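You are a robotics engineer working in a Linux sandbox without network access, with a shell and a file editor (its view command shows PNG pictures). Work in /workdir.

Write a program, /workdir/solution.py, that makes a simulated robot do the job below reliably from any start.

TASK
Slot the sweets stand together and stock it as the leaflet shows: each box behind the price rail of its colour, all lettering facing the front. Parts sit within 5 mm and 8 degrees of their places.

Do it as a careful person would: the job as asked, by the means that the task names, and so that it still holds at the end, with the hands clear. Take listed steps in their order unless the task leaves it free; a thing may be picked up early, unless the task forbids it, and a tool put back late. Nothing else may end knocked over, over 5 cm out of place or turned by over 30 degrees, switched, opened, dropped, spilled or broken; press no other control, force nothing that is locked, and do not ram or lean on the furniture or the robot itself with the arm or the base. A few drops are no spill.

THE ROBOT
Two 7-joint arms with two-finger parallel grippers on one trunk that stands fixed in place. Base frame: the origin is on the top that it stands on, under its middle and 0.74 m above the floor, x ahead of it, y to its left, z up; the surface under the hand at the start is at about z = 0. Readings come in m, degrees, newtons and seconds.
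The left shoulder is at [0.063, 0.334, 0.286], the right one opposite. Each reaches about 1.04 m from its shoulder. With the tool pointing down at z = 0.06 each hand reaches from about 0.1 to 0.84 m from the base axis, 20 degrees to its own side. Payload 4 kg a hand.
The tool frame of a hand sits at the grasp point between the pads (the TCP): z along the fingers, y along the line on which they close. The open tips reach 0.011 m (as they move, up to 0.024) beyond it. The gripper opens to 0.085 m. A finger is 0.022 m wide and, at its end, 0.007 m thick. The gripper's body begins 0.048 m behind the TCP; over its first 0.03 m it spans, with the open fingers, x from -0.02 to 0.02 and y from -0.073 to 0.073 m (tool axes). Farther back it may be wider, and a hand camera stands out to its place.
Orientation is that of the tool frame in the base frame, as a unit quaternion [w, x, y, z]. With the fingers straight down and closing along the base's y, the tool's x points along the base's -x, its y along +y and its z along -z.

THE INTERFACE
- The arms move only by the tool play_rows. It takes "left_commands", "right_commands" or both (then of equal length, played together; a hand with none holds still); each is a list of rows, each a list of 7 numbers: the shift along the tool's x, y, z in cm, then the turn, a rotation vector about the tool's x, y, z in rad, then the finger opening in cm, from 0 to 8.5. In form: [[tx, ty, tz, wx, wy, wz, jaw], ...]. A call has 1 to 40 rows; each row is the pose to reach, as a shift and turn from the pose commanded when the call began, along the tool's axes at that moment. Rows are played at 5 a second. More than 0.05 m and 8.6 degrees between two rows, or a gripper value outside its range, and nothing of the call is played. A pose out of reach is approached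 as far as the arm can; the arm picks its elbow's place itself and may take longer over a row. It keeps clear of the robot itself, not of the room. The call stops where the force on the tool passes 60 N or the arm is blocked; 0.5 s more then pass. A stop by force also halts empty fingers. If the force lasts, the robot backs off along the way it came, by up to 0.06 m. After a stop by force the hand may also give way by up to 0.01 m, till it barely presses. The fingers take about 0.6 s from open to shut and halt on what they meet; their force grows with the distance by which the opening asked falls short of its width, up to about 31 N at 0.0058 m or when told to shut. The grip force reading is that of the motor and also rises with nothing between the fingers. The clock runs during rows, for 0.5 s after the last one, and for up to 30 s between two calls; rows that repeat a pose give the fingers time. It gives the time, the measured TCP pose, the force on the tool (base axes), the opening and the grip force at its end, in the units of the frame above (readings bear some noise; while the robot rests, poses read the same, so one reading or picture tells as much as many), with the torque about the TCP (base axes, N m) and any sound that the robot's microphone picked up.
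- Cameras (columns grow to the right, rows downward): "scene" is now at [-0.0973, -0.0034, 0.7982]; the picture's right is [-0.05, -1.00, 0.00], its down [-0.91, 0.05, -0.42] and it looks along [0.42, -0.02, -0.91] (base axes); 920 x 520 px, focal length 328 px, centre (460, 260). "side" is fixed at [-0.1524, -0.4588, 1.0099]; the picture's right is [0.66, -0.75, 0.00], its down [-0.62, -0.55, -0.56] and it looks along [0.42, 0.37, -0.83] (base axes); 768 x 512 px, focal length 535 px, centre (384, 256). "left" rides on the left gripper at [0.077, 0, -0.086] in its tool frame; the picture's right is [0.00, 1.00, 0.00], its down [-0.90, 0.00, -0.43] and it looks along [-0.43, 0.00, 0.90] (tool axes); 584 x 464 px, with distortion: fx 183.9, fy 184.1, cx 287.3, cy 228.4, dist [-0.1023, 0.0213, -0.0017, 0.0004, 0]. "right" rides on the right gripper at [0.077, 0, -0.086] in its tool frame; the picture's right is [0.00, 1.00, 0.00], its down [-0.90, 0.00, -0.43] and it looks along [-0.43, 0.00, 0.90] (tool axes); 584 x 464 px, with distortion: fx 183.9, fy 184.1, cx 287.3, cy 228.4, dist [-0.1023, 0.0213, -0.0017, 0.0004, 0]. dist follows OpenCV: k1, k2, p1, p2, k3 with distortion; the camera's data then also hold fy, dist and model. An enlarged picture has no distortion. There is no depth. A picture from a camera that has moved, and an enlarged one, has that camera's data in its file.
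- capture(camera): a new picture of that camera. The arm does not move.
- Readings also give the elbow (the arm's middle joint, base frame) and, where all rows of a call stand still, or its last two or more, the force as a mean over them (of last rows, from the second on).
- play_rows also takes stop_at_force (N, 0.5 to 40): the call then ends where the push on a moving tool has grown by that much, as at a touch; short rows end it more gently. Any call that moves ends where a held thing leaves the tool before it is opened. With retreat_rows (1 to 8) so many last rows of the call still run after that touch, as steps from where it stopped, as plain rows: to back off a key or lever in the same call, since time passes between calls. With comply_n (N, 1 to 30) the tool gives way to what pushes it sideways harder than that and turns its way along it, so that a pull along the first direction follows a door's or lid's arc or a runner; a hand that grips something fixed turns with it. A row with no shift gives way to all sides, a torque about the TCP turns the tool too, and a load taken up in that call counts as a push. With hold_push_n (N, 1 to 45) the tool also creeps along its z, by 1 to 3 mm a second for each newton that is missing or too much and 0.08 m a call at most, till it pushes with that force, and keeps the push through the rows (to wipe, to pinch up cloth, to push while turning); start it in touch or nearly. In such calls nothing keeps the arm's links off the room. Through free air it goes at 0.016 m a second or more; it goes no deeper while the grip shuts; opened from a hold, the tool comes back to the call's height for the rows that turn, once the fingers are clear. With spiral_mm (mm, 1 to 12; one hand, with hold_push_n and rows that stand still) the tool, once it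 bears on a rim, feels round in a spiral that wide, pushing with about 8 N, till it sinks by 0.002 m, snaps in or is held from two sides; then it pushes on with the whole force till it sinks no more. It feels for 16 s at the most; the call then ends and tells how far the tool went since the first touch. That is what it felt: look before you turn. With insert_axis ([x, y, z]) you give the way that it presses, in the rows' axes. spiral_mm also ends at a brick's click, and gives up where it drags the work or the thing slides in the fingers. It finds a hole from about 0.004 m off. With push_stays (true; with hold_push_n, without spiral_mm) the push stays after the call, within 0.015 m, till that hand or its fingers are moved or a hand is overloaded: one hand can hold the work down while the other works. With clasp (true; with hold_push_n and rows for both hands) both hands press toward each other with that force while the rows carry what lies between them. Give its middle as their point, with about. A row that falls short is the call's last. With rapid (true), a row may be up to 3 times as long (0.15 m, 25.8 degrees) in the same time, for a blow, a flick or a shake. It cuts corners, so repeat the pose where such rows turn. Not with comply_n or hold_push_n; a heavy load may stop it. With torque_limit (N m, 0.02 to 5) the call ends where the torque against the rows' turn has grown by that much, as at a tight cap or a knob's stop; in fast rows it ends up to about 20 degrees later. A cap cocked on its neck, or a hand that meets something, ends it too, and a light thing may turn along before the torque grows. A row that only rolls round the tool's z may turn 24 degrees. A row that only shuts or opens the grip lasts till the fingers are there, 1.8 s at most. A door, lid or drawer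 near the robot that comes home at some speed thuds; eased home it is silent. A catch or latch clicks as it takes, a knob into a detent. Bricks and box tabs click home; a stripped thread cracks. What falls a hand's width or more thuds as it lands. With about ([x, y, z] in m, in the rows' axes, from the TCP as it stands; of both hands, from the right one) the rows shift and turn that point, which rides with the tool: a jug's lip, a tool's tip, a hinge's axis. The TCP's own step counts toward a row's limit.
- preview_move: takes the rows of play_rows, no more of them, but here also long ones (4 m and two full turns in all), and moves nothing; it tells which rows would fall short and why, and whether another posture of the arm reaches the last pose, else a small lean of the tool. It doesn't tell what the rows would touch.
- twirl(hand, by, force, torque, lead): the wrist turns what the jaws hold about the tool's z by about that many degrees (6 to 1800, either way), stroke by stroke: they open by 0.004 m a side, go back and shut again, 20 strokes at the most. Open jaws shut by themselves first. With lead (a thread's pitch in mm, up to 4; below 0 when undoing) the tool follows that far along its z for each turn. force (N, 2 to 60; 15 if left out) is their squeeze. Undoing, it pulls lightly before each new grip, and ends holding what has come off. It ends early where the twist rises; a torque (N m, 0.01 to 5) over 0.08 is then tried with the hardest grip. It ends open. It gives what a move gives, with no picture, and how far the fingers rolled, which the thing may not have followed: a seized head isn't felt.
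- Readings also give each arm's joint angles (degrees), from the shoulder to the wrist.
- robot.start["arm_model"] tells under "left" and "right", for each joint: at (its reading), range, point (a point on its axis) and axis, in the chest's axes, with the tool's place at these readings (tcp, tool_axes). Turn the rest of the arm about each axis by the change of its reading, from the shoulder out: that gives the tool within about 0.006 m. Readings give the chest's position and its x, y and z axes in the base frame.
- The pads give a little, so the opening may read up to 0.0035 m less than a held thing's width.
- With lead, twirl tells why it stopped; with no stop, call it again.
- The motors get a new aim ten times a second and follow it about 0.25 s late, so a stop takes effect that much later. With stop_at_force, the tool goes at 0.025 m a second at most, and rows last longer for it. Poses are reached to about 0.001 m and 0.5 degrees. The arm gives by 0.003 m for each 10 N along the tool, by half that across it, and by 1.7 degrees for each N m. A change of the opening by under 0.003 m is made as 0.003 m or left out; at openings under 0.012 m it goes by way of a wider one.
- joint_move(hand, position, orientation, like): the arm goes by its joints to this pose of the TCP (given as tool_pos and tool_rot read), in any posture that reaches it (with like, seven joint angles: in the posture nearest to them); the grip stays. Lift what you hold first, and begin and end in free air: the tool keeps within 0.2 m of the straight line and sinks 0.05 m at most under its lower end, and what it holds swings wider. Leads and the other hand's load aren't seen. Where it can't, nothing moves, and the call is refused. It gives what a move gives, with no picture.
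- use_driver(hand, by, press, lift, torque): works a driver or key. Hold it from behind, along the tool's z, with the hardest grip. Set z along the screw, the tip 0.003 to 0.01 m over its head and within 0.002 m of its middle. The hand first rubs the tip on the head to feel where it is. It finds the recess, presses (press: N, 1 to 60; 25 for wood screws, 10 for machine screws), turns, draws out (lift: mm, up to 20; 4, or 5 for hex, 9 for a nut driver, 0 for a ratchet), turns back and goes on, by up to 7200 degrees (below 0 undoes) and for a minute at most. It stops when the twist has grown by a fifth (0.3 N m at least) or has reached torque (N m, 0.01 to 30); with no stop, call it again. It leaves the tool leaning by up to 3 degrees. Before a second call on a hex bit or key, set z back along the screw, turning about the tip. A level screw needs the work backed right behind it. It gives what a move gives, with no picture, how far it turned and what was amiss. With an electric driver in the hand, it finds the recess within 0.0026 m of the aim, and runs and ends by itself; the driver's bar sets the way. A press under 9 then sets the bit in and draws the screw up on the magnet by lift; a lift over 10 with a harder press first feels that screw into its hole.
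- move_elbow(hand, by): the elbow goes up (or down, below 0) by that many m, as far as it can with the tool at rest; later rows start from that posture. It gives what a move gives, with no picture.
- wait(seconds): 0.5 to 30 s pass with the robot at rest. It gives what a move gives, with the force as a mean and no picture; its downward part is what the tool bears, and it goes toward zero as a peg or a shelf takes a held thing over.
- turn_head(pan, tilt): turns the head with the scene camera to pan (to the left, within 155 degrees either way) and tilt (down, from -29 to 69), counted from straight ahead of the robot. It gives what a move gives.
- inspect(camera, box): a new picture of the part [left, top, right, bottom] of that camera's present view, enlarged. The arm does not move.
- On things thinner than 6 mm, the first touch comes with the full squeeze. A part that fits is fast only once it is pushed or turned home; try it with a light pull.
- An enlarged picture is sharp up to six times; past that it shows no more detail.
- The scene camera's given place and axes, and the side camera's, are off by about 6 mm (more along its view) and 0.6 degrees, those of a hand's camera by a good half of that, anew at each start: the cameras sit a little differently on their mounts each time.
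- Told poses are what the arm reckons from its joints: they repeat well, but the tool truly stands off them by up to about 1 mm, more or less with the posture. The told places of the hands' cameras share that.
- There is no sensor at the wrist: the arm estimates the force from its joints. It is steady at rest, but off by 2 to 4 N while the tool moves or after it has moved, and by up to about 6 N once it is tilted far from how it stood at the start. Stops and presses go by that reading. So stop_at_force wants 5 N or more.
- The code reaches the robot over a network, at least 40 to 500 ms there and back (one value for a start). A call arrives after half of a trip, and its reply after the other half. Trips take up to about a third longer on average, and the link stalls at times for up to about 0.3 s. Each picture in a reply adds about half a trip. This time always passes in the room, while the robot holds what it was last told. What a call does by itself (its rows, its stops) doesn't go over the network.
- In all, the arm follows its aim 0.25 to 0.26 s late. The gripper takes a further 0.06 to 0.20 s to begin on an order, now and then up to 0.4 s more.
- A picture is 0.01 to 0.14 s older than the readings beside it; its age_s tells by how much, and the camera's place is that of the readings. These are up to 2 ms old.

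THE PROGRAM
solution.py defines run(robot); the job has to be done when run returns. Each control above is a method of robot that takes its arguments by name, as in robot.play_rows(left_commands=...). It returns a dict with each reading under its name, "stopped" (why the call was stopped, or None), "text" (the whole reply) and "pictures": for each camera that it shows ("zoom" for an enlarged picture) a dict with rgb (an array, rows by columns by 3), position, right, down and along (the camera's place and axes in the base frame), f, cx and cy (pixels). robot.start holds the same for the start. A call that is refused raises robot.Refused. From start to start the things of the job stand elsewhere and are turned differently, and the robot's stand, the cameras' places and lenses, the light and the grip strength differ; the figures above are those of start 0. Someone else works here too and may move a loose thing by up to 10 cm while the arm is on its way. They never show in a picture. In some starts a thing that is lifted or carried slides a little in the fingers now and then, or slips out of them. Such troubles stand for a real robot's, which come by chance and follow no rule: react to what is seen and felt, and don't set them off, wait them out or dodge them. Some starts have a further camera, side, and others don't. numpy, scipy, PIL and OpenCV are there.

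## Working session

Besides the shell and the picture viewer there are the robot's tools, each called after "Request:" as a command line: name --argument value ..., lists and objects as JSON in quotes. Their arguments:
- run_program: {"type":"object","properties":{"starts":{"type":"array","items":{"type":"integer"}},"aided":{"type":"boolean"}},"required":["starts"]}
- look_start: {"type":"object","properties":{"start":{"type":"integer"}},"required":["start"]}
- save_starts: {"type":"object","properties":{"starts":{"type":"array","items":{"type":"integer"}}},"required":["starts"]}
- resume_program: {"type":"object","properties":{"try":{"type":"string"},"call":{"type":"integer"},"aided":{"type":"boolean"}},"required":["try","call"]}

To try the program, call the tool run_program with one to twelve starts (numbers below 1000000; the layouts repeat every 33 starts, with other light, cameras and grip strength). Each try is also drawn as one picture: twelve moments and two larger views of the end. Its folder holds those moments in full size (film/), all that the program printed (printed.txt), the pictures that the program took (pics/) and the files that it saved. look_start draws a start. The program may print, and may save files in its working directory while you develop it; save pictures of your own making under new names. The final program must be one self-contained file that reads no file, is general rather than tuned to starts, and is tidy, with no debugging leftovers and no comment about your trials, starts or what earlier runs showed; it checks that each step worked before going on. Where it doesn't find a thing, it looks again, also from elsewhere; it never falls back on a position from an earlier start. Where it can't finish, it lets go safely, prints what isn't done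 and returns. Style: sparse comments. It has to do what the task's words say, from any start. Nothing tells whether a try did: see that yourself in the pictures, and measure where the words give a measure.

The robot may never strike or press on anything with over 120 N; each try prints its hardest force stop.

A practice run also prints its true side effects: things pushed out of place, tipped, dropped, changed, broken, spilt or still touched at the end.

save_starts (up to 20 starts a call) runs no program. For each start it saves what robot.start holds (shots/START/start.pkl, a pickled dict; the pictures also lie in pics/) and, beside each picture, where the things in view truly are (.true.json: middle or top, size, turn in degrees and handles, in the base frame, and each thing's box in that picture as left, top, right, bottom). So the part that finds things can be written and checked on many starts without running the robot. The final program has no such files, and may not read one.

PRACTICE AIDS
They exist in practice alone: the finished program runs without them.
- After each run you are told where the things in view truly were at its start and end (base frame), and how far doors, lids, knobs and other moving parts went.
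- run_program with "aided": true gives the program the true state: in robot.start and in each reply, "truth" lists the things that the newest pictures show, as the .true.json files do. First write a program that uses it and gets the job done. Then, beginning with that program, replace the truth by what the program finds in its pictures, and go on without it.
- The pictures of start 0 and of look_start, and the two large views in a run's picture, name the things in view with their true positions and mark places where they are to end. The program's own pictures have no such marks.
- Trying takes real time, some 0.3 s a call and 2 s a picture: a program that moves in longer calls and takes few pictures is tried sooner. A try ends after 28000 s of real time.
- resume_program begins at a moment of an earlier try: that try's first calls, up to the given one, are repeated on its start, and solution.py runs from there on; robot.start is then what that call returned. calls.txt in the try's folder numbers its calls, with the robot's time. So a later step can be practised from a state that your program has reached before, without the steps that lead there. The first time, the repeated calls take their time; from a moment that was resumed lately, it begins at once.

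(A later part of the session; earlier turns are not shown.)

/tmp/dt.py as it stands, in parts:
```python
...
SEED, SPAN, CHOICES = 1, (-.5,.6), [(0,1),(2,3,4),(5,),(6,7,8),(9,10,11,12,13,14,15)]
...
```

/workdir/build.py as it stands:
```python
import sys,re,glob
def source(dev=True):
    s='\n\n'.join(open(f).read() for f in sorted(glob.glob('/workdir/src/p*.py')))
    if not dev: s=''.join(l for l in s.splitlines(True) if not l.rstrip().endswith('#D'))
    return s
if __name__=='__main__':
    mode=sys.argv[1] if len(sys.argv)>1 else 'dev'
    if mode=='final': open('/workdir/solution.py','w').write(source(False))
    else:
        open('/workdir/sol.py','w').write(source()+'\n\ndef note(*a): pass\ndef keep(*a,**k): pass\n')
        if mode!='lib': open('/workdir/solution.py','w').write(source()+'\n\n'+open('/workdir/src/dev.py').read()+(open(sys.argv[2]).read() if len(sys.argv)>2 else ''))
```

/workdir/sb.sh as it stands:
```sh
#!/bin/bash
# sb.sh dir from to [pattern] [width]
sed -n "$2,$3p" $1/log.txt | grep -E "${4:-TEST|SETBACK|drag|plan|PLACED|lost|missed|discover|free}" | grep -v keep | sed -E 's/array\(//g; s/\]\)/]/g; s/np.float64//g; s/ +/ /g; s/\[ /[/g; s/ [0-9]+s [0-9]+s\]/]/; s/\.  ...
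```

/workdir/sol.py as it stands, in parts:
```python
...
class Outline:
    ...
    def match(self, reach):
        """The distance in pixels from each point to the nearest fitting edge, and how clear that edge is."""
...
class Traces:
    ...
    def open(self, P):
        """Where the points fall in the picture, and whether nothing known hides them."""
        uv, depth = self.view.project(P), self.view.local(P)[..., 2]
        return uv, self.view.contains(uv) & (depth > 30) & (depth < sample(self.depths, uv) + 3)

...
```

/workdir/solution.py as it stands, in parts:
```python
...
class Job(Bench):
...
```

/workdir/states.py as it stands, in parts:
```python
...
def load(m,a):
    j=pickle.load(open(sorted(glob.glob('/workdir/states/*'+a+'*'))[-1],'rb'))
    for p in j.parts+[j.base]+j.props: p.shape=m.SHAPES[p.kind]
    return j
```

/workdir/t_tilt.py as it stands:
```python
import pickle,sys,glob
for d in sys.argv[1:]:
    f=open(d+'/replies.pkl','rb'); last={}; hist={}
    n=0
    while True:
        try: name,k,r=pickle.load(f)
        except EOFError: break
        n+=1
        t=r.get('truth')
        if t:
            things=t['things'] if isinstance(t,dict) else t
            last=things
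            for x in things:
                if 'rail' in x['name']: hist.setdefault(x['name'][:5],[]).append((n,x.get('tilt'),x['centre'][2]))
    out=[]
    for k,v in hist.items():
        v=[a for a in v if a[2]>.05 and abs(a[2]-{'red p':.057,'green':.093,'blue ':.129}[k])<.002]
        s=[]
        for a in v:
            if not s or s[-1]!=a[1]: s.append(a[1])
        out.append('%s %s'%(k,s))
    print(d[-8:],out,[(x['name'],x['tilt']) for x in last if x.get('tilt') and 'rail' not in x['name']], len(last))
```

```bash
cd /workdir; cat > t_slip.py <<'EOF'
import pickle,sys,re,numpy as np
for d in sys.argv[1:]:
    f=open(d+'/replies.pkl','rb'); R=[]
    while True:
        try: R.append(pickle.load(f))
        except EOFError: break
    R=[r for r in R if 'refused' not in r[2]]
    for l in open(d+'/log.txt'):
        m=re.match(r'\[(\d+).*SETBACK the (\w+) (\w+) slipped out of the (\w+)',l)
        if m:
            n=int(m[1]); h=m[4]; print(d[-8:],n,m[2],m[3],h)
            for i in range(n-2,n+2):
                name,k,r=R[i]
                if h+'_tool_pos' in r: print('    ',i,name,round(r['t'],1),np.round(np.array(r[h+'_tool_pos'])*1000),r[h+'_grip_width'],str(r.get('stopped'))[:90])
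EOF
python3 t_slip.py runs/016_start10[3469]; for s in 103 104 106 109; do echo == $s; ./sb.sh runs/016_start$s 1 9999 "SETBACK|discover|RELAY|drag" 120; done
```

```text
start103 256 blue box right
     254 play_rows 430.2 [208. 177.  52.] 0.0397 None
     255 play_rows 431.9 [208. 177. 112.] 0.0397 None
     256 play_rows 432.6 [208. 178. 119.] 0.0368 stopped in row 1 (right hand): the held thing left the tool; the commanded pose is now the
     257 play_rows 433.6 [208. 178. 119.] 0.0477 None
start104 109 white shelf right
     107 play_rows 232.2 [134. 163.  26.] 0.056 None
     108 play_rows 234.1 [134. 169.  86.] 0.056 None
     109 joint_move 236.5 [191. 145. 116.] 0.0 stopped (right hand): the held thing left the tool; the commanded pose is now the measured
     110 play_rows 238.0 [191. 145. 115.] 0.0661 None
start106 308 green box right
     306 play_rows 599.2 [192. -10.  51.] 0.0396 None
     307 play_rows 601.4 [192. -10. 112.] 0.0396 None
     308 play_rows 603.3 [313.  54. 178.] 0.0356 stopped in row 5 (right hand): the held thing left the tool; the commanded pose is now the
     309 play_rows 604.6 [313.  54. 178.] 0.0488 None
start109 184 green rail left
     182 play_rows 337.7 [ 312. -388.   47.] 0.0201 None
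     183 play_rows 338.7 [ 313. -388.   47.] 0.0041 None
     184 play_rows 340.9 [ 311. -388.  108.] 0.0 stopped in row 6 (left hand): the held thing left the tool; the commanded pose is now the 
     185 play_rows 342.1 [ 311. -388.  108.] 0.0128 None
start109 316 blue box left
     314 play_rows 588.5 [191. -60.  51.] 0.0396 None
     315 play_rows 590.4 [191. -60. 112.] 0.0396 None
     316 play_rows 591.2 [204. -69. 118.] 0.0367 stopped in row 1 (left hand): the held thing left the tool; the commanded pose is now the 
     317 play_rows 592.3 [204. -69. 118.] 0.0479 None
start109 379 green box right
     377 play_rows 715.8 [197. 101.  51.] 0.0541 None
     378 play_rows 716.9 [197. 101.  51.] 0.0396 None
     379 play_rows 718.5 [197. 101. 109.] 0.0367 stopped in row 6 (right hand): the held thing left the tool; the commanded pose is now the
     380 play_rows 719.5 [197. 101. 109.] 0.0488 None
== 103
[256] SETBACK the blue box slipped out of the right hand
[266] discover box blue [206 173 94] 0.24 34
[266] discover box blue [212 176 28] 0.92 130
[272] discover box blue [211 175 28] 0.95 154
== 104
[109] SETBACK the white shelf slipped out of the right hand
[119] discover shelf white [172 129 98] 0.23 47
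[119] discover shelf white [180 138 17] 1.0 629
[126] discover shelf white [181 137 17] 0.98 559
== 106
[308] SETBACK the green box slipped out of the right hand
[317] discover box green [317 53 153] 0.24 39
[317] discover box green [258 35 28] 0.89 124
[323] discover box green [258 34 28] 0.89 138
== 109
[184] SETBACK the green rail slipped out of the left hand
[197] discover rail green [311 -395 82] 0.24 38
[197] discover rail green [312 -396 23] 0.93 85
[203] discover rail green [312 -395 22] 0.96 102
[205] plan green rail left cost 34.5 at [315 -395 9 1 -10 6] G [0 30 42] [0 -0.26 -0.97] [0 1 -0.3] 4 18 0 25 RELAY
[249] SETBACK a part is not where it was
[257] discover box blue [264 -94 27] 0.15 25
[257] discover box blue [267 -61 28] 0.85 137
[263] discover box blue [267 -61 28] 0.87 141
[316] SETBACK the blue box slipped out of the left hand
[325] discover box blue [205 -69 94] 0.0 0
[325] discover box blue [185 2 20] 0.84 134
[333] discover box blue [184 4 20] 0.93 151
[335] plan right blue box left cost 16.8 at [193 -23 20 20 -117 -117] G [0 26 15] [0 -1 0] [0 0 -1] 30 44 0 25 RELAY
[379] SETBACK the green box slipped out of the right hand
[388] discover box green [192 102 78] 0.38 62
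[388] discover box green [195 104 28] 0.94 153
[394] discover box green [195 103 28] 0.96 156
```

```bash
cd /workdir; cat > mkdt.sh <<'EOF'
#!/bin/bash
# mkdt.sh RUN SEED SPAN CHOICES
cat droptest.py > /tmp/dt.py
echo "SEED, SPAN, CHOICES = $2, $3, $4" >> /tmp/dt.py
cat >> /tmp/dt.py <<'PY'
_recover = Job.recover
def _capped(self):
    if _N[2] > 2300 or time.process_time() > 1100: raise RuntimeError('cap')
    return _recover(self)
Job.recover = _capped
PY
python3 build.py dev /tmp/dt.py; cp solution.py old/sol$1.py; rm -rf old/src$1; cp -r src old/src$1
EOF
chmod +x mkdt.sh; ./mkdt.sh 017 2 "(-.5,.6)" "[(0,1),(2,3,4),(5,),(6,7,8),(9,10,11,12,13,14,15)]"; tail -8 solution.py; du -sh runs; df -h . | tail -1
```

```text
    return _start(self, arm, seat)
Job.deliver = _deliver
SEED, SPAN, CHOICES = 2, (-.5,.6), [(0,1),(2,3,4),(5,),(6,7,8),(9,10,11,12,13,14,15)]
_recover = Job.recover
def _capped(self):
    if _N[2] > 2300 or time.process_time() > 1100: raise RuntimeError('cap')
    return _recover(self)
Job.recover = _capped
2.3G	runs
/dev/vda        252G  5.1G   77G   7% /
```

Request:
run_program --starts '[111,112,113,114,115,116,117,118,132,133,134,135]' --aided true

```text
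start 111: the program ran to its end; ended at 1320 s after 646 calls; force stops 0; side effects: none; picture: runs/017_start111/film.png
truly, at the start (base frame, m): stepped side middle [0.344, -0.459, 0.106], turned -75.0 degrees; stepped side middle [0.387, -0.448, 0.106], turned -75.0 degrees; white shelf middle [0.136, 0.145, 0.009], turned -133.0 degrees; red price rail middle [0.216, -0.492, 0.023], turned -75.0 degrees; toffee box middle [0.26, -0.104, 0.028], turned -93.0 degrees; toffee box middle [0.138, -0.184, 0.028], turned -174.0 degrees; toffee box middle [0.167, -0.001, 0.028], turned -64.0 degrees; white shelf middle [0.308, 0.116, 0.017], turned 97.0 degrees; green price rail middle [0.259, -0.481, 0.023], turned -75.0 degrees; mint box middle [0.254, -0.235, 0.028], turned -108.0 degrees; mint box middle [0.139, -0.119, 0.028], turned -63.0 degrees; mint box middle [0.174, -0.241, 0.028], turned -118.0 degrees; white shelf middle [0.476, 0.127, 0.006], turned 99.0 degrees; blue price rail middle [0.174, -0.503, 0.023], turned -75.0 degrees; gum box middle [0.272, -0.044, 0.028], turned -84.0 degrees; gum box middle [0.212, -0.163, 0.028], turned -93.0 degrees
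truly, at the end (base frame, m): stepped side middle [0.417, -0.238, 0.11], turned 0.0 degrees; stepped side middle [0.417, -0.042, 0.11], turned 0.0 degrees; white shelf middle [0.405, -0.14, 0.082], turned -90.0 degrees; red price rail middle [0.325, -0.139, 0.057], turned -90.0 degrees; toffee box middle [0.351, -0.077, 0.074], turned -90.0 degrees; toffee box middle [0.351, -0.202, 0.074], turned 90.0 degrees; toffee box middle [0.351, -0.14, 0.074], turned -90.0 degrees; white shelf middle [0.346, -0.14, 0.046], turned -90.0 degrees; green price rail middle [0.384, -0.14, 0.093], turned -90.0 degrees; mint box middle [0.41, -0.078, 0.11], turned -90.0 degrees; mint box middle [0.41, -0.14, 0.11], turned -90.0 degrees; mint box middle [0.41, -0.202, 0.11], turned -90.0 degrees; white shelf middle [0.466, -0.14, 0.118], turned -90.0 degrees; blue price rail middle [0.444, -0.139, 0.129], turned -90.0 degrees; gum box middle [0.471, -0.202, 0.146], turned 90.0 degrees; gum box middle [0.47, -0.078, 0.146], turned -90.0 degrees
The stand is assembled and stocked.
sim 1320 s, real 5016 s, cpu 135

start 112: the program ran to its end; ended at 1092 s after 599 calls; force stops 0; side effects: none; picture: runs/017_start112/film.png
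truly, at the start (base frame, m): stepped side middle [0.384, -0.363, 0.106], turned -87.0 degrees; stepped side middle [0.428, -0.36, 0.106], turned -87.0 degrees; white shelf middle [0.113, 0.19, 0.014], turned 156.0 degrees; red price rail middle [0.252, -0.37, 0.023], turned -87.0 degrees; toffee box middle [0.206, -0.056, 0.028], turned -95.0 degrees; toffee box middle [0.133, -0.254, 0.028], turned -111.0 degrees; toffee box middle [0.107, 0.068, 0.028], turned -82.0 degrees; white shelf middle [0.291, 0.25, 0.018], turned 85.0 degrees; green price rail middle [0.296, -0.367, 0.023], turned -87.0 degrees; mint box middle [0.194, -0.193, 0.028], turned -92.0 degrees; mint box middle [0.273, 0.102, 0.028], turned -94.0 degrees; mint box middle [0.135, -0.171, 0.028], turned -109.0 degrees; white shelf middle [0.448, 0.225, 0.006], turned -88.0 degrees; blue price rail middle [0.208, -0.372, 0.023], turned -87.0 degrees; gum box middle [0.148, -0.017, 0.028], turned -78.0 degrees; gum box middle [0.142, -0.081, 0.028], turned -111.0 degrees
truly, at the end (base frame, m): stepped side middle [0.367, -0.188, 0.11], turned 0.0 degrees; stepped side middle [0.367, 0.008, 0.11], turned 0.0 degrees; white shelf middle [0.416, -0.09, 0.118], turned -90.0 degrees; red price rail middle [0.274, -0.09, 0.057], turned -90.0 degrees; toffee box middle [0.3, -0.09, 0.074], turned -90.0 degrees; toffee box middle [0.3, -0.152, 0.074], turned 90.0 degrees; toffee box middle [0.301, -0.028, 0.074], turned 90.0 degrees; white shelf middle [0.296, -0.09, 0.046], turned -90.0 degrees; green price rail middle [0.333, -0.09, 0.093], turned -90.0 degrees; mint box middle [0.36, -0.028, 0.11], turned -90.0 degrees; mint box middle [0.36, -0.152, 0.11], turned -90.0 degrees; mint box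 middle [0.359, -0.09, 0.11], turned -90.0 degrees; white shelf middle [0.355, -0.089, 0.082], turned -90.0 degrees; blue price rail middle [0.394, -0.09, 0.129], turned -90.0 degrees; gum box middle [0.42, -0.028, 0.146], turned -90.0 degrees; gum box middle [0.421, -0.09, 0.146], turned -90.0 degrees
The stand is assembled and stocked.
sim 1092 s, real 4244 s, cpu 105

start 113: the program ran to its end; ended at 1465 s after 723 calls; force stops 0; side effects: none; picture: runs/017_start113/film.png
truly, at the start (base frame, m): stepped side middle [0.458, -0.52, 0.106], turned -90.0 degrees; stepped side middle [0.502, -0.52, 0.106], turned -90.0 degrees; white shelf middle [0.212, 0.22, 0.018], turned -95.0 degrees; red price rail middle [0.326, -0.52, 0.023], turned -90.0 degrees; toffee box middle [0.268, -0.09, 0.028], turned -84.0 degrees; toffee box middle [0.12, -0.175, 0.028], turned -57.0 degrees; toffee box middle [0.239, 0.026, 0.028], turned -80.0 degrees; white shelf middle [0.106, 0.119, 0.006], turned 89.0 degrees; green price rail middle [0.37, -0.52, 0.023], turned -90.0 degrees; mint box middle [0.355, -0.305, 0.028], turned -63.0 degrees; mint box middle [0.131, -0.086, 0.028], turned 20.0 degrees; mint box middle [0.182, -0.292, 0.028], turned -82.0 degrees; white shelf middle [0.431, 0.268, 0.018], turned -118.0 degrees; blue price rail middle [0.282, -0.521, 0.023], turned -90.0 degrees; gum box middle [0.344, 0.044, 0.028], turned -64.0 degrees; gum box middle [0.178, -0.015, 0.028], turned -72.0 degrees
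truly, at the end (base frame, m): stepped side middle [0.418, -0.042, 0.11], turned 0.0 degrees; stepped side middle [0.418, -0.238, 0.11], turned 0.0 degrees; white shelf middle [0.406, -0.14, 0.082], turned -90.0 degrees; red price rail middle [0.324, -0.139, 0.057], turned -90.0 degrees; toffee box middle [0.351, -0.077, 0.074], turned -90.0 degrees; toffee box middle [0.351, -0.201, 0.074], turned -90.0 degrees; toffee box middle [0.351, -0.14, 0.074], turned -90.0 degrees; white shelf middle [0.466, -0.14, 0.118], turned -90.0 degrees; green price rail middle [0.385, -0.139, 0.093], turned -90.0 degrees; mint box middle [0.411, -0.14, 0.11], turned -90.0 degrees; mint box middle [0.411, -0.078, 0.11], turned 90.0 degrees; mint box middle [0.411, -0.202, 0.11], turned 90.0 degrees; white shelf middle [0.346, -0.139, 0.046], turned -90.0 degrees; blue price rail middle [0.444, -0.14, 0.129], turned -90.0 degrees; gum box middle [0.471, -0.079, 0.146], turned -90.0 degrees; gum box middle [0.471, -0.14, 0.146], turned -90.0 degrees
The stand is assembled and stocked.
sim 1464 s, real 5532 s, cpu 192

start 114: the program ran to its end; ended at 1139 s after 599 calls; force stops 0; side effects: none; picture: runs/017_start114/film.png
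truly, at the start (base frame, m): stepped side middle [0.431, -0.302, 0.106], turned -100.0 degrees; stepped side middle [0.474, -0.309, 0.106], turned -100.0 degrees; white shelf middle [0.195, 0.394, 0.018], turned 112.0 degrees; red price rail middle [0.301, -0.278, 0.023], turned -100.0 degrees; toffee box middle [0.263, 0.086, 0.028], turned -103.0 degrees; toffee box middle [0.202, -0.086, 0.028], turned -82.0 degrees; toffee box middle [0.187, 0.223, 0.028], turned -79.0 degrees; white shelf middle [0.274, 0.39, 0.018], turned -68.0 degrees; green price rail middle [0.344, -0.286, 0.023], turned -100.0 degrees; mint box middle [0.252, -0.093, 0.028], turned -85.0 degrees; mint box middle [0.137, 0.146, 0.028], turned -38.0 degrees; mint box middle [0.136, -0.008, 0.028], turned 45.0 degrees; white shelf middle [0.357, 0.424, 0.018], turned -68.0 degrees; blue price rail middle [0.258, -0.271, 0.023], turned -100.0 degrees; gum box middle [0.219, 0.156, 0.028], turned -155.0 degrees; gum box middle [0.195, 0.065, 0.028], turned -76.0 degrees
truly, at the end (base frame, m): stepped side middle [0.417, -0.038, 0.11], turned 0.0 degrees; stepped side middle [0.417, 0.158, 0.11], turned 0.0 degrees; white shelf middle [0.405, 0.06, 0.082], turned -90.0 degrees; red price rail middle [0.324, 0.06, 0.057], turned -90.0 degrees; toffee box middle [0.35, 0.06, 0.074], turned -90.0 degrees; toffee box middle [0.35, -0.002, 0.074], turned -90.0 degrees; toffee box middle [0.35, 0.122, 0.074], turned -90.0 degrees; white shelf middle [0.465, 0.06, 0.118], turned -90.0 degrees; green price rail middle [0.383, 0.06, 0.093], turned -90.0 degrees; mint box middle [0.41, 0.122, 0.11], turned -90.0 degrees; mint box middle [0.41, -0.001, 0.11], turned -90.0 degrees; mint box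 middle [0.41, 0.061, 0.11], turned 90.0 degrees; white shelf middle [0.345, 0.06, 0.046], turned -90.0 degrees; blue price rail middle [0.444, 0.06, 0.129], turned -90.0 degrees; gum box middle [0.47, -0.003, 0.146], turned 90.0 degrees; gum box middle [0.471, 0.06, 0.146], turned -90.0 degrees
The stand is assembled and stocked.
sim 1139 s, real 4477 s, cpu 112

start 115: the program ran to its end; ended at 1316 s after 617 calls; force stops 0; side effects: none; picture: runs/017_start115/film.png
truly, at the start (base frame, m): stepped side middle [0.403, -0.197, 0.106], turned -107.0 degrees; stepped side middle [0.445, -0.21, 0.106], turned -107.0 degrees; white shelf middle [0.172, 0.541, 0.009], turned -39.0 degrees; red price rail middle [0.276, -0.159, 0.023], turned -107.0 degrees; toffee box middle [0.255, 0.207, 0.028], turned -89.0 degrees; toffee box middle [0.168, 0.019, 0.028], turned -75.0 degrees; toffee box middle [0.233, 0.345, 0.028], turned -176.0 degrees; white shelf middle [0.334, 0.494, 0.018], turned -89.0 degrees; green price rail middle [0.318, -0.171, 0.023], turned -107.0 degrees; mint box middle [0.255, 0.044, 0.028], turned -69.0 degrees; mint box middle [0.182, 0.239, 0.028], turned -83.0 degrees; mint box middle [0.199, 0.092, 0.028], turned -88.0 degrees; white shelf middle [0.424, 0.496, 0.018], turned -89.0 degrees; blue price rail middle [0.234, -0.146, 0.023], turned -107.0 degrees; gum box middle [0.254, 0.277, 0.028], turned -82.0 degrees; gum box middle [0.16, 0.164, 0.028], turned -93.0 degrees
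truly, at the end (base frame, m): stepped side middle [0.418, 0.062, 0.11], turned 0.0 degrees; stepped side middle [0.418, 0.258, 0.11], turned 0.0 degrees; white shelf middle [0.466, 0.16, 0.118], turned -90.0 degrees; red price rail middle [0.325, 0.16, 0.057], turned -90.0 degrees; toffee box middle [0.351, 0.221, 0.074], turned -90.0 degrees; toffee box middle [0.351, 0.159, 0.074], turned -90.0 degrees; toffee box middle [0.351, 0.097, 0.074], turned -90.0 degrees; white shelf middle [0.405, 0.16, 0.082], turned -90.0 degrees; green price rail middle [0.384, 0.16, 0.093], turned -90.0 degrees; mint box middle [0.41, 0.161, 0.11], turned -90.0 degrees; mint box middle [0.41, 0.098, 0.11], turned -90.0 degrees; mint box middle [0.41, 0.222, 0.11], turned -91.0 degrees; white shelf middle [0.346, 0.159, 0.046], turned -90.0 degrees; blue price rail middle [0.444, 0.16, 0.129], turned -90.0 degrees; gum box middle [0.471, 0.159, 0.146], turned -90.0 degrees; gum box middle [0.471, 0.221, 0.146], turned -90.0 degrees
The stand is assembled and stocked.
sim 1316 s, real 5146 s, cpu 195

start 116: the program ran to its end; ended at 1446 s after 705 calls; force stops 0; side effects: none; picture: runs/017_start116/film.png
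truly, at the start (base frame, m): stepped side middle [0.346, -0.463, 0.106], turned -99.0 degrees; stepped side middle [0.389, -0.47, 0.106], turned -99.0 degrees; white shelf middle [0.073, 0.168, 0.006], turned 25.0 degrees; red price rail middle [0.215, -0.442, 0.023], turned -99.0 degrees; toffee box middle [0.198, -0.046, 0.028], turned -92.0 degrees; toffee box middle [0.138, -0.252, 0.028], turned -128.0 degrees; toffee box middle [0.09, 0.053, 0.028], turned -69.0 degrees; white shelf middle [0.322, 0.204, 0.018], turned -72.0 degrees; green price rail middle [0.259, -0.449, 0.023], turned -99.0 degrees; mint box middle [0.279, -0.258, 0.028], turned -91.0 degrees; mint box middle [0.086, -0.077, 0.028], turned -86.0 degrees; mint box middle [0.131, -0.176, 0.028], turned -88.0 degrees; white shelf middle [0.416, 0.248, 0.018], turned -86.0 degrees; blue price rail middle [0.172, -0.434, 0.023], turned -99.0 degrees; gum box middle [0.219, 0.042, 0.028], turned -106.0 degrees; gum box middle [0.147, -0.091, 0.028], turned -86.0 degrees
truly, at the end (base frame, m): stepped side middle [0.368, 0.008, 0.11], turned 0.0 degrees; stepped side middle [0.367, -0.188, 0.11], turned 0.0 degrees; white shelf middle [0.416, -0.089, 0.118], turned -90.0 degrees; red price rail middle [0.275, -0.091, 0.057], turned -90.0 degrees; toffee box middle [0.301, -0.028, 0.074], turned -90.0 degrees; toffee box middle [0.301, -0.152, 0.074], turned -90.0 degrees; toffee box middle [0.302, -0.09, 0.074], turned 90.0 degrees; white shelf middle [0.355, -0.09, 0.082], turned -90.0 degrees; green price rail middle [0.334, -0.091, 0.093], turned -90.0 degrees; mint box middle [0.361, -0.028, 0.11], turned -90.0 degrees; mint box middle [0.36, -0.152, 0.11], turned 90.0 degrees;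 mint box middle [0.36, -0.09, 0.11], turned -90.0 degrees; white shelf middle [0.296, -0.09, 0.046], turned -90.0 degrees; blue price rail middle [0.395, -0.089, 0.129], turned -90.0 degrees; gum box middle [0.421, -0.151, 0.146], turned -90.0 degrees; gum box middle [0.42, -0.09, 0.146], turned -90.0 degrees
The stand is assembled and stocked.
sim 1446 s, real 5664 s, cpu 198

start 117: the program ran to its end; ended at 1034 s after 559 calls; force stops 0; side effects: none; picture: runs/017_start117/film.png
truly, at the start (base frame, m): stepped side middle [0.449, -0.427, 0.106], turned -94.0 degrees; stepped side middle [0.493, -0.429, 0.106], turned -94.0 degrees; white shelf middle [0.155, 0.131, 0.012], turned 37.0 degrees; red price rail middle [0.317, -0.418, 0.023], turned -94.0 degrees; toffee box middle [0.262, -0.117, 0.028], turned -75.0 degrees; toffee box middle [0.175, -0.32, 0.028], turned -101.0 degrees; toffee box middle [0.141, -0.044, 0.028], turned -101.0 degrees; white shelf middle [0.303, 0.134, 0.018], turned -96.0 degrees; green price rail middle [0.361, -0.421, 0.023], turned -94.0 degrees; mint box middle [0.251, -0.233, 0.028], turned -88.0 degrees; mint box middle [0.205, -0.012, 0.028], turned -96.0 degrees; mint box middle [0.139, -0.107, 0.028], turned -70.0 degrees; white shelf middle [0.393, 0.125, 0.018], turned -96.0 degrees; blue price rail middle [0.273, -0.415, 0.023], turned -94.0 degrees; gum box middle [0.261, -0.034, 0.028], turned -97.0 degrees; gum box middle [0.187, -0.174, 0.028], turned -21.0 degrees
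truly, at the end (base frame, m): stepped side middle [0.417, -0.042, 0.11], turned 0.0 degrees; stepped side middle [0.417, -0.238, 0.11], turned 0.0 degrees; white shelf middle [0.465, -0.139, 0.118], turned -90.0 degrees; red price rail middle [0.324, -0.14, 0.057], turned -90.0 degrees; toffee box middle [0.349, -0.078, 0.074], turned -90.0 degrees; toffee box middle [0.35, -0.202, 0.074], turned 90.0 degrees; toffee box middle [0.349, -0.14, 0.074], turned -90.0 degrees; white shelf middle [0.404, -0.14, 0.082], turned -90.0 degrees; green price rail middle [0.383, -0.14, 0.093], turned -90.0 degrees; mint box middle [0.409, -0.078, 0.11], turned -90.0 degrees; mint box middle [0.409, -0.14, 0.11], turned -90.0 degrees; mint box middle [0.41, -0.202, 0.11], turned -90.0 degrees; white shelf middle [0.345, -0.14, 0.046], turned -90.0 degrees; blue price rail middle [0.443, -0.139, 0.129], turned -90.0 degrees; gum box middle [0.47, -0.077, 0.146], turned -90.0 degrees; gum box middle [0.469, -0.14, 0.146], turned 90.0 degrees
The stand is assembled and stocked.
sim 1034 s, real 4077 s, cpu 98

start 118: the program ran to its end; ended at 1320 s after 634 calls; force stops 0; side effects: none; picture: runs/017_start118/film.png
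truly, at the start (base frame, m): stepped side middle [0.409, -0.614, 0.106], turned -102.0 degrees; stepped side middle [0.452, -0.624, 0.106], turned -102.0 degrees; white shelf middle [0.169, 0.123, 0.006], turned 50.0 degrees; red price rail middle [0.28, -0.587, 0.023], turned -102.0 degrees; toffee box middle [0.264, -0.205, 0.028], turned -107.0 degrees; toffee box middle [0.175, -0.394, 0.028], turned -64.0 degrees; toffee box middle [0.143, -0.107, 0.028], turned -76.0 degrees; white shelf middle [0.329, 0.025, 0.018], turned -93.0 degrees; green price rail middle [0.323, -0.596, 0.023], turned -102.0 degrees; mint box middle [0.257, -0.39, 0.028], turned -101.0 degrees; mint box middle [0.14, -0.248, 0.028], turned -74.0 degrees; mint box middle [0.16, -0.315, 0.028], turned -113.0 degrees; white shelf middle [0.467, 0.033, 0.014], turned 88.0 degrees; blue price rail middle [0.237, -0.578, 0.023], turned -102.0 degrees; gum box middle [0.253, -0.128, 0.028], turned -63.0 degrees; gum box middle [0.163, -0.179, 0.028], turned -115.0 degrees
truly, at the end (base frame, m): stepped side middle [0.418, -0.338, 0.11], turned 0.0 degrees; stepped side middle [0.418, -0.142, 0.11], turned 0.0 degrees; white shelf middle [0.406, -0.241, 0.082], turned -90.0 degrees; red price rail middle [0.325, -0.241, 0.057], turned -90.0 degrees; toffee box middle [0.351, -0.241, 0.074], turned -89.0 degrees; toffee box middle [0.351, -0.303, 0.074], turned 90.0 degrees; toffee box middle [0.351, -0.178, 0.074], turned -90.0 degrees; white shelf middle [0.346, -0.241, 0.046], turned -90.0 degrees; green price rail middle [0.385, -0.241, 0.093], turned -90.0 degrees; mint box middle [0.412, -0.304, 0.11], turned 90.0 degrees; mint box middle [0.412, -0.178, 0.11], turned 90.0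 degrees; mint box middle [0.411, -0.241, 0.11], turned -90.0 degrees; white shelf middle [0.466, -0.24, 0.118], turned -90.0 degrees; blue price rail middle [0.445, -0.24, 0.129], turned -90.0 degrees; gum box middle [0.472, -0.24, 0.146], turned -90.0 degrees; gum box middle [0.472, -0.302, 0.146], turned 90.0 degrees
The stand is assembled and stocked.
sim 1320 s, real 5219 s, cpu 243

start 132: the program ran to its end; ended at 1384 s after 680 calls; force stops 0; side effects: none; picture: runs/017_start132/film.png
truly, at the start (base frame, m): stepped side middle [0.318, -0.362, 0.106], turned -91.0 degrees; stepped side middle [0.362, -0.363, 0.106], turned -91.0 degrees; white shelf middle [0.218, 0.293, 0.018], turned -77.0 degrees; red price rail middle [0.186, -0.361, 0.023], turned -91.0 degrees; toffee box middle [0.196, -0.012, 0.028], turned -63.0 degrees; toffee box middle [0.111, -0.183, 0.028], turned 90.0 degrees; toffee box middle [0.093, 0.033, 0.028], turned -108.0 degrees; white shelf middle [0.305, 0.283, 0.018], turned 96.0 degrees; green price rail middle [0.23, -0.361, 0.023], turned -91.0 degrees; mint box middle [0.201, -0.134, 0.028], turned -83.0 degrees; mint box middle [0.197, 0.131, 0.028], turned -85.0 degrees; mint box middle [0.099, -0.104, 0.028], turned -110.0 degrees; white shelf middle [0.393, 0.333, 0.018], turned -77.0 degrees; blue price rail middle [0.142, -0.361, 0.023], turned -91.0 degrees; gum box middle [0.198, 0.056, 0.028], turned -89.0 degrees; gum box middle [0.108, -0.028, 0.028], turned -94.0 degrees
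truly, at the end (base frame, m): stepped side middle [0.367, -0.138, 0.11], turned 0.0 degrees; stepped side middle [0.367, 0.058, 0.11], turned 0.0 degrees; white shelf middle [0.295, -0.039, 0.046], turned -90.0 degrees; red price rail middle [0.274, -0.04, 0.057], turned -90.0 degrees; toffee box middle [0.3, -0.04, 0.074], turned -90.0 degrees; toffee box middle [0.301, 0.023, 0.074], turned 90.0 degrees; toffee box middle [0.3, -0.101, 0.074], turned 90.0 degrees; white shelf middle [0.415, -0.039, 0.118], turned -90.0 degrees; green price rail middle [0.334, -0.04, 0.093], turned -90.0 degrees; mint box middle [0.36, -0.039, 0.11], turned -89.0 degrees; mint box middle [0.36, 0.023, 0.11], turned -90.0 degrees; mint box middle [0.361, -0.102, 0.11], turned -90.0 degrees; white shelf middle [0.355, -0.039, 0.082], turned -90.0 degrees; blue price rail middle [0.394, -0.039, 0.129], turned -90.0 degrees; gum box middle [0.42, 0.023, 0.146], turned -90.0 degrees; gum box middle [0.42, -0.039, 0.146], turned 90.0 degrees
The stand is assembled and stocked.
sim 1384 s, real 5337 s, cpu 130

start 133: the program ran to its end; ended at 1247 s after 626 calls; force stops 0; side effects: none; picture: runs/017_start133/film.png
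truly, at the start (base frame, m): stepped side middle [0.368, -0.53, 0.106], turned -86.0 degrees; stepped side middle [0.412, -0.527, 0.106], turned -86.0 degrees; white shelf middle [0.093, 0.171, 0.013], turned -18.0 degrees; red price rail middle [0.236, -0.539, 0.023], turned -86.0 degrees; toffee box middle [0.194, -0.159, 0.028], turned -93.0 degrees; toffee box middle [0.081, -0.207, 0.028], turned -51.0 degrees; toffee box middle [0.189, 0.0, 0.028], turned -102.0 degrees; white shelf middle [0.28, 0.115, 0.018], turned -90.0 degrees; green price rail middle [0.28, -0.536, 0.023], turned -86.0 degrees; mint box middle [0.177, -0.337, 0.028], turned -73.0 degrees; mint box middle [0.122, -0.06, 0.028], turned -100.0 degrees; mint box middle [0.147, -0.273, 0.028], turned 66.0 degrees; white shelf middle [0.37, 0.115, 0.018], turned -90.0 degrees; blue price rail middle [0.193, -0.542, 0.023], turned -86.0 degrees; gum box middle [0.21, -0.071, 0.028], turned -96.0 degrees; gum box middle [0.141, -0.178, 0.028], turned -96.0 degrees
truly, at the end (base frame, m): stepped side middle [0.367, -0.288, 0.11], turned 0.0 degrees; stepped side middle [0.367, -0.092, 0.11], turned 0.0 degrees; white shelf middle [0.415, -0.19, 0.118], turned -90.0 degrees; red price rail middle [0.273, -0.19, 0.057], turned -90.0 degrees; toffee box middle [0.3, -0.129, 0.074], turned -90.0 degrees; toffee box middle [0.3, -0.254, 0.074], turned 90.0 degrees; toffee box middle [0.3, -0.191, 0.074], turned -90.0 degrees; white shelf middle [0.355, -0.19, 0.082], turned -90.0 degrees; green price rail middle [0.334, -0.19, 0.093], turned -90.0 degrees; mint box middle [0.36, -0.191, 0.11], turned 90.0 degrees; mint box middle [0.361, -0.129, 0.11], turned -90.0 degrees; mint box middle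 [0.36, -0.253, 0.11], turned -90.0 degrees; white shelf middle [0.295, -0.191, 0.046], turned -90.0 degrees; blue price rail middle [0.394, -0.19, 0.129], turned -90.0 degrees; gum box middle [0.42, -0.253, 0.146], turned -90.0 degrees; gum box middle [0.42, -0.19, 0.146], turned -90.0 degrees
The stand is assembled and stocked.
sim 1247 s, real 4876 s, cpu 135

start 134: the program ran to its end; ended at 1253 s after 597 calls; force stops 0; side effects: none; picture: runs/017_start134/film.png
truly, at the start (base frame, m): stepped side middle [0.395, -0.47, 0.106], turned -69.0 degrees; stepped side middle [0.436, -0.454, 0.106], turned -69.0 degrees; white shelf middle [0.127, 0.172, 0.009], turned 16.0 degrees; red price rail middle [0.272, -0.516, 0.023], turned -69.0 degrees; toffee box middle [0.26, -0.104, 0.028], turned -93.0 degrees; toffee box middle [0.161, -0.277, 0.028], turned -59.0 degrees; toffee box middle [0.115, -0.066, 0.028], turned -124.0 degrees; white shelf middle [0.329, 0.181, 0.018], turned -102.0 degrees; green price rail middle [0.313, -0.501, 0.023], turned -69.0 degrees; mint box middle [0.272, -0.285, 0.028], turned -90.0 degrees; mint box middle [0.205, 0.024, 0.028], turned 112.0 degrees; mint box middle [0.221, -0.266, 0.028], turned -101.0 degrees; white shelf middle [0.467, 0.134, 0.013], turned -83.0 degrees; blue price rail middle [0.23, -0.532, 0.023], turned -69.0 degrees; gum box middle [0.271, 0.024, 0.028], turned -83.0 degrees; gum box middle [0.177, -0.176, 0.028], turned -101.0 degrees
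truly, at the end (base frame, m): stepped side middle [0.418, -0.238, 0.11], turned 0.0 degrees; stepped side middle [0.417, -0.042, 0.11], turned 0.0 degrees; white shelf middle [0.466, -0.14, 0.118], turned -90.0 degrees; red price rail middle [0.325, -0.14, 0.057], turned -90.0 degrees; toffee box middle [0.351, -0.078, 0.074], turned -90.0 degrees; toffee box middle [0.351, -0.203, 0.074], turned 90.0 degrees; toffee box middle [0.35, -0.141, 0.074], turned -90.0 degrees; white shelf middle [0.406, -0.141, 0.082], turned -90.0 degrees; green price rail middle [0.384, -0.14, 0.093], turned -90.0 degrees; mint box middle [0.41, -0.079, 0.11], turned -90.0 degrees; mint box middle [0.411, -0.203, 0.11], turned 90.0 degrees; mint box middle [0.411, -0.14, 0.11], turned -90.0 degrees; white shelf middle [0.346, -0.14, 0.046], turned -90.0 degrees; blue price rail middle [0.445, -0.14, 0.129], turned -90.0 degrees; gum box middle [0.471, -0.079, 0.146], turned -90.0 degrees; gum box middle [0.472, -0.14, 0.146], turned -90.0 degrees
The stand is assembled and stocked.
sim 1253 s, real 4866 s, cpu 142

start 135: the program ran to its end; ended at 1094 s after 610 calls; force stops 0; side effects: none; picture: runs/017_start135/film.png
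truly, at the start (base frame, m): stepped side middle [0.408, -0.561, 0.106], turned -68.0 degrees; stepped side middle [0.449, -0.545, 0.106], turned -68.0 degrees; white shelf middle [0.177, 0.052, 0.013], turned -64.0 degrees; red price rail middle [0.285, -0.61, 0.023], turned -68.0 degrees; toffee box middle [0.26, -0.204, 0.028], turned -93.0 degrees; toffee box middle [0.181, -0.383, 0.028], turned -82.0 degrees; toffee box middle [0.121, -0.155, 0.028], turned -109.0 degrees; white shelf middle [0.321, 0.043, 0.018], turned -84.0 degrees; green price rail middle [0.326, -0.593, 0.023], turned -68.0 degrees; mint box middle [0.266, -0.368, 0.028], turned -102.0 degrees; mint box middle [0.177, -0.099, 0.028], turned -96.0 degrees; mint box middle [0.172, -0.289, 0.028], turned -109.0 degrees; white shelf middle [0.416, 0.087, 0.018], turned -67.0 degrees; blue price rail middle [0.244, -0.626, 0.023], turned -68.0 degrees; gum box middle [0.249, -0.138, 0.028], turned -82.0 degrees; gum box middle [0.18, -0.18, 0.028], turned 166.0 degrees
truly, at the end (base frame, m): stepped side middle [0.417, -0.338, 0.11], turned 0.0 degrees; stepped side middle [0.417, -0.142, 0.11], turned 0.0 degrees; white shelf middle [0.465, -0.24, 0.118], turned -90.0 degrees; red price rail middle [0.324, -0.241, 0.057], turned -90.0 degrees; toffee box middle [0.351, -0.179, 0.074], turned -90.0 degrees; toffee box middle [0.35, -0.303, 0.074], turned -90.0 degrees; toffee box middle [0.35, -0.241, 0.074], turned -90.0 degrees; white shelf middle [0.405, -0.241, 0.082], turned -90.0 degrees; green price rail middle [0.383, -0.241, 0.093], turned -90.0 degrees; mint box middle [0.41, -0.303, 0.11], turned -89.0 degrees; mint box middle [0.41, -0.179, 0.11], turned -90.0 degrees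; mint box middle [0.41, -0.241, 0.11], turned 91.0 degrees; white shelf middle [0.345, -0.241, 0.046], turned -90.0 degrees; blue price rail middle [0.443, -0.24, 0.129], turned -90.0 degrees; gum box middle [0.47, -0.24, 0.146], turned -89.0 degrees; gum box middle [0.47, -0.303, 0.146], turned -90.0 degrees
The stand is assembled and stocked.
sim 1094 s, real 4298 s, cpu 131
```

```bash
cd /workdir; python3 t_tilt.py runs/017_*; for d in runs/017_*; do echo "${d: -3} $(grep -c TEST $d/log.txt) drops: $(grep SETBACK $d/log.txt | grep -v 'slipped' | sed -E 's/ [0-9]+s [0-9]+s\] SETBACK/]/' | cut -c1-90 | tr '\n' '|') slips $(grep -c 'SETBACK.*slipped' $d/log.txt) drags $(grep -c ' drag ' $d/log.txt) stops $(grep -c 'stop:' $d/log.txt)"; done; python3 - <<'EOF'
from PIL import Image
import glob
fs=sorted(glob.glob('/workdir/runs/017_*/film.png'))
print(Image.open(fs[0]).size)
EOF
ls runs/017_start111/film* runs/017_start111/pics 2>/dev/null | head -20
```

```text
start111 ['red p [0]', 'green [0, 1, 0]', 'blue  [4, 1, 0]'] [] 16
start112 ['red p [1, 0]', 'green [0]', 'blue  [4, 6, 0]'] [] 16
start113 ['red p [0]', 'green [0, 1, 0]', 'blue  [4, 0]'] [] 16
start114 ['red p [0]', 'green [0, 1, 0, 2, 1, 0, 1, 0]', 'blue  [4, 7, 0]'] [] 16
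start115 ['red p [1, 0, 12, 7]', 'green [0]', 'blue  [4, 1, 2, 1, 0, 1, 0]'] [] 16
start116 ['red p [0]', 'green [0]', 'blue  [4, 7]'] [] 16
start117 ['red p [1, 0, 7]', 'green [0, 1, 0]', 'blue  [4, 6, 1, 0, 1, 0]'] [] 16
start118 ['red p [0]', 'green [0]', 'blue  [4, 7, 5]'] [] 16
start132 ['red p [1, 0]', 'green [0, 1, 0]', 'blue  [4, 6, 0]'] [] 16
start133 ['red p [0]', 'green [0]', 'blue  [4, 7, 0]'] [] 16
start134 ['red p [0, 1, 0]', 'green [0, 1, 0]', 'blue  [90, 4, 7, 2, 1, 0]'] [] 16
start135 ['red p [0, 1, 0]', 'green [0]', 'blue  [4, 6, 0, 1, 0]'] [] 16
111 5 drops:  slips 8 drags 0 stops 3
112 5 drops:  slips 7 drags 0 stops 2
113 5 drops: [102] a part is not where it was|[536] the fingers did not get hold of the blue box| slips 5 drags 0 stops 0
114 5 drops: [366] a part is not where it was| slips 5 drags 0 stops 0
115 5 drops:  slips 6 drags 0 stops 0
116 5 drops: [94] there is no way to bring the right side to its place|[284] there is no way to bring the header to its place| slips 6 drags 2 stops 3
117 5 drops:  slips 5 drags 0 stops 1
118 5 drops: [413] a part is not where it was| slips 5 drags 0 stops 2
132 5 drops:  slips 7 drags 0 stops 3
133 5 drops:  slips 6 drags 0 stops 1
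134 5 drops: [159] the fingers did not get hold of the white shelf| slips 5 drags 0 stops 0
135 5 drops:  slips 5 drags 0 stops 1
(1280, 1000)
runs/017_start111/film.png

runs/017_start111/film:
00_0s.png
01_45s.png
02_94s.png
03_144s.png
04_223s.png
05_323s.png
06_403s.png
07_571s.png
08_794s.png
09_1037s.png
10_1152s.png
11_1320s.png

runs/017_start111/pics:
000_left.json
000_left.png
000_right.json
```

```bash
cd /workdir; cat > t_hist.py <<'EOF'
import pickle,sys,numpy as np
d,name_=sys.argv[1:3]; lo,hi=(int(a) for a in (sys.argv[3:5] or (0,9999)))
f=open(d+'/replies.pkl','rb'); n=-1; last=None
while True:
    try: name,k,r=pickle.load(f)
    except EOFError: break
    if 'refused' in r: continue
    n+=1
    t=r.get('truth')
    if t:
        things=t['things'] if isinstance(t,dict) else t
        e=[(x['tilt'],x['yaw'],[round(v*1000) for v in x['centre']]) for x in things if name_ in x['name']]
        if e!=last and lo<=n<=hi: print(n,name,e,[ (np.round(np.array(r[h+'_tool_pos'])*1000).astype(int).tolist(),round(r[h+'_grip_width']*1000,1)) for h in ('left','right') if h+'_tool_pos' in r])
        last=e
EOF
python3 t_hist.py runs/017_start115 "red price" | tail -5;  python3 t_hist.py runs/017_start117 "red price" | tail -4; grep -E "TEST|PLACED|SETBACK" runs/017_start115/log.txt | tail -16 | cut -c1-120;  grep -E "TEST|PLACED|SETBACK" runs/017_start117/log.txt | tail -14| cut -c1-120; python3 t_hist.py runs/017_start116 "blue price" | tail -4; grep -A14 "plan blue rail" runs/017_start116/log.txt | tail -22 | cut -c1-200
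```

```text
395 play_rows [(1, -90.0, [324, 160, 57])] [([260, 328, 621], 37.4), ([324, 140, 79], 12.9)]
415 play_rows [(0, -90.0, [324, 160, 57])] [([260, 328, 621], 37.4), ([464, 221, 171], 39.8)]
506 play_rows [(12, -90.0, [327, 160, 57])] [([260, 328, 621], 37.4), ([288, 201, 200], 45.2)]
507 play_rows [(7, -90.0, [326, 160, 57])] [([260, 328, 621], 37.4), ([288, 201, 200], 37.1)]
574 play_rows [(7, -90.0, [325, 160, 57])] [([259, 328, 622], 37.4), ([350, 221, 100], 39.8)]
342 play_rows [(3, -90.0, [323, -141, 65])] [([323, -112, 88], 4.1), ([260, -330, 622], 12.9)]
343 play_rows [(1, -90.0, [323, -140, 58])] [([323, -112, 81], 4.1), ([260, -330, 622], 12.9)]
344 play_rows [(0, -90.0, [323, -140, 57])] [([323, -112, 80], 12.9), ([260, -330, 622], 12.9)]
377 play_rows [(7, -90.0, [324, -140, 57])] [([317, -196, 221], 44.9), ([260, -330, 622], 12.9)]
[304 627s 2493s] PLACED green rail [ 0.37 -0.54 -0.65 -0.74  0.5  -0.5 ] 0.9
[312 640s 2543s] SETBACK the red rail slipped out of the left hand
[340 722s 2837s] TEST drop red rail 0.12 [ 300. -166.   80.]
[342 725s 2845s] SETBACK the red rail slipped out of the left hand
[398 876s 3453s] PLACED red rail [ 0.21  0.81 -0.53  0.08 -0.49  0.03] 0.91
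[419 918s 3623s] PLACED left blue box [-0.11 -0.06  0.82  0.26 -0.19  0.53] 0.96
[438 946s 3729s] PLACED middle blue box [ 0.13 -0.57  1.09 -0.01  0.14 -0.46] 0.86
[457 975s 3836s] PLACED right blue box [-0.19 -0.08  1.25 -0.03  0.05  0.03] 0.89
[475 1004s 3955s] PLACED left green box [ 0.07  0.55  0.76  0.16  0.05 -0.46] 0.93
[494 1032s 4072s] PLACED middle green box [-0.03  0.46  1.42 -0.08 -0.02  0.18] 0.88
[505 1060s 4173s] TEST drop green box 0.46 [285. 195. 173.]
[507 1063s 4190s] SETBACK the green box slipped out of the right hand
[558 1215s 4768s] PLACED right green box [-0.7  -0.47  1.22 -0.17  0.03 -0.22] 0.9
[578 1250s 4893s] PLACED left red box [ 0.36 -0.21  0.71 -0.13  0.06 -0.35] 0.9
[595 1276s 4999s] PLACED middle red box [-0.8   0.04  1.28 -0.16  0.02  0.18] 0.86
[613 1310s 5128s] PLACED right red box [ 0.18  0.17  1.3   0.14 -0.11  0.24] 0.87
[290 573s 2260s] SETBACK the green rail slipped out of the right hand
[326 644s 2549s] PLACED green rail [-0.09 -0.24 -0.54  0.34 -0.77  0.11] 0.96
[347 678s 2701s] PLACED red rail [ 0.37 -0.87 -0.36  0.08 -1.47  0.08] 0.9
[365 707s 2819s] PLACED left blue box [-0.13  0.16  0.41  0.1  -0.01 -0.25] 0.86
[376 724s 2880s] TEST drop blue box 0.57 [ 322. -192.  193.]
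[378 726s 2892s] SETBACK the blue box slipped out of the left hand
[414 809s 3197s] PLACED middle blue box [ 0.61  0.51  0.65 -0.29 -0.01  0.11] 0.96
[450 871s 3412s] PLACED right blue box [ 1.08 -0.15  1.04  0.08  0.09  0.35] 0.89
[468 896s 3518s] PLACED left green box [ 0.51  0.27  0.45  0.14  0.09 -0.66] 0.91
[486 922s 3635s] PLACED middle green box [0.8  0.32 1.29 0.15 0.04 0.3 ] 0.88
[504 949s 3741s] PLACED right green box [-0.38 -0.07  1.21 -0.07  0.03 -0.07] 0.89
[522 973s 3830s] PLACED left red box [-0.01 -0.38  0.5  -0.12  0.04 -0.19] 0.9
[539 997s 3924s] PLACED middle red box [0.99 0.38 1.17 0.23 0.04 0.14] 0.87
[556 1028s 4058s] PLACED right red box [-0.71  0.04  0.8   0.09 -0.22  0.06] 0.91
398 play_rows [(5, -90.0, [393, -91, 145])] [([259, 328, 621], 38.4), ([392, -90, 168], 4.0)]
399 play_rows [(5, -90.0, [394, -91, 139])] [([259, 328, 621], 38.4), ([392, -89, 162], 4.0)]
400 play_rows [(4, -90.0, [393, -89, 129])] [([259, 328, 621], 38.4), ([392, -88, 152], 4.0)]
402 play_rows [(7, -90.0, [395, -89, 129])] [([259, 328, 621], 38.4), ([396, -89, 212], 12.8)]
[348 750s 2989s] SETBACK the blue rail slipped out of the left hand
[350 752s 2996s]   lost blue rail [ 236. -378.  137.]
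[350 752s 2996s] route left 0 2 0 [  0. -25.   0.  70.   0. 105.  90.] joints
[353 758s 3017s]   anchor [  0.94 671.02   1.42   0.32]
[354 758s 3019s] route right 0 1 0 [-112.   -0.    0.  106.  -18.  107.  -28.] joints
[356 764s 3038s] route right 0 1 0 [ 64.   0.   0. 101.  14. 107. -15.] joints
--
[366 796s 3144s] plan blue rail left cost 13.9 at [ 253. -380.   20.   -8.  -90.   -8.] G [22. 48. 13.] [-1.  0.  0.] [ 0. -1.  0.] 26 40 0 25 RELAY
[367 798s 3149s] route left 0 2 0 [74. 64.  0. 37.  0. 79. 26.] joints
[370 804s 3169s]   track blue rail [ 0.9 45. ] [-0.    0.7   1.05  0.2   0.    0.  ]
[370 804s 3169s]   track green rail [ 0.95 19.4 ] [-0.98  1.22 -0.02 -0.    0.43  0.21]
[370 804s 3169s]   track green box [ 0.72 22.37] [-1.66  0.42  0.22  0.    0.08 -0.83]
[370 804s 3169s] keep 98 pick None
[374 809s 3186s]   gripped 26.0 [ 0.8 -0.4  1.8] [-0.64  0.32 -0.59  0.07 -0.09 -0.06]
[375 811s 3198s]   meet 194 2.7 [ -2.  31.   0. 121. -88.  91.  92.] [-34.  34. -20. 118. -70.  90.  89.]
[375 811s 3198s] route left 0 1 50 [ -2.  31.   0. 121. -88.  91.  92.] joints
[377 819s 3234s] route right 0 1 0 [-34.  34. -20. 118. -70.  90.  89.] joints
[380 829s 3272s]   regard [ 0.68  0.49  0.1  -1.57 -0.28 -0.27] [ 1.11 -1.14 -1.82  0.02  0.08 -0.09] [ 1.   42.    0.9  39.51]
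[380 829s 3272s] keep 99 regard None
[380 829s 3272s] keep 100 regard None
[380 829s 3272s]     orient blue rail [ 0.21 -0.36 -0.13 -0.12]
[380 829s 3272s] route right 0 1 0 [  0. -25.   0.  70.   0. 105.  90.] joints
```

```bash
cd /workdir; cat mont.py; python3 - <<'EOF'
from PIL import Image
import glob
print(Image.open(sorted(glob.glob('/workdir/runs/017_start111/film/*'))[-1]).size)
EOF
```

```text
import cv2,sys,numpy as np
def mont(files,out,cols=2,scale=1.0,label=True):
    ims=[cv2.imread(f) if isinstance(f,str) else f for f in files]
    h=max(i.shape[0] for i in ims);w=max(i.shape[1] for i in ims)
    L=[]
    for f,i in zip(files,ims):
        c=np.zeros((h,w,3),np.uint8);c[:i.shape[0],:i.shape[1]]=i
        if scale!=1:c=cv2.resize(c,None,fx=scale,fy=scale,interpolation=cv2.INTER_AREA if scale<1 else cv2.INTER_CUBIC)
        if label and isinstance(f,str):cv2.putText(c,f.split('/')[-1][:-4],(3,14),0,.5,(255,0,255),1)
        L.append(c)
    while len(L)%cols:L.append(np.zeros_like(L[0]))
    cv2.imwrite(out,np.vstack([np.hstack(L[i:i+cols]) for i in range(0,len(L),cols)]))
if __name__=='__main__':
    mont(sys.argv[3:],'m.png',int(sys.argv[1]),float(sys.argv[2]))
(640, 400)
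```

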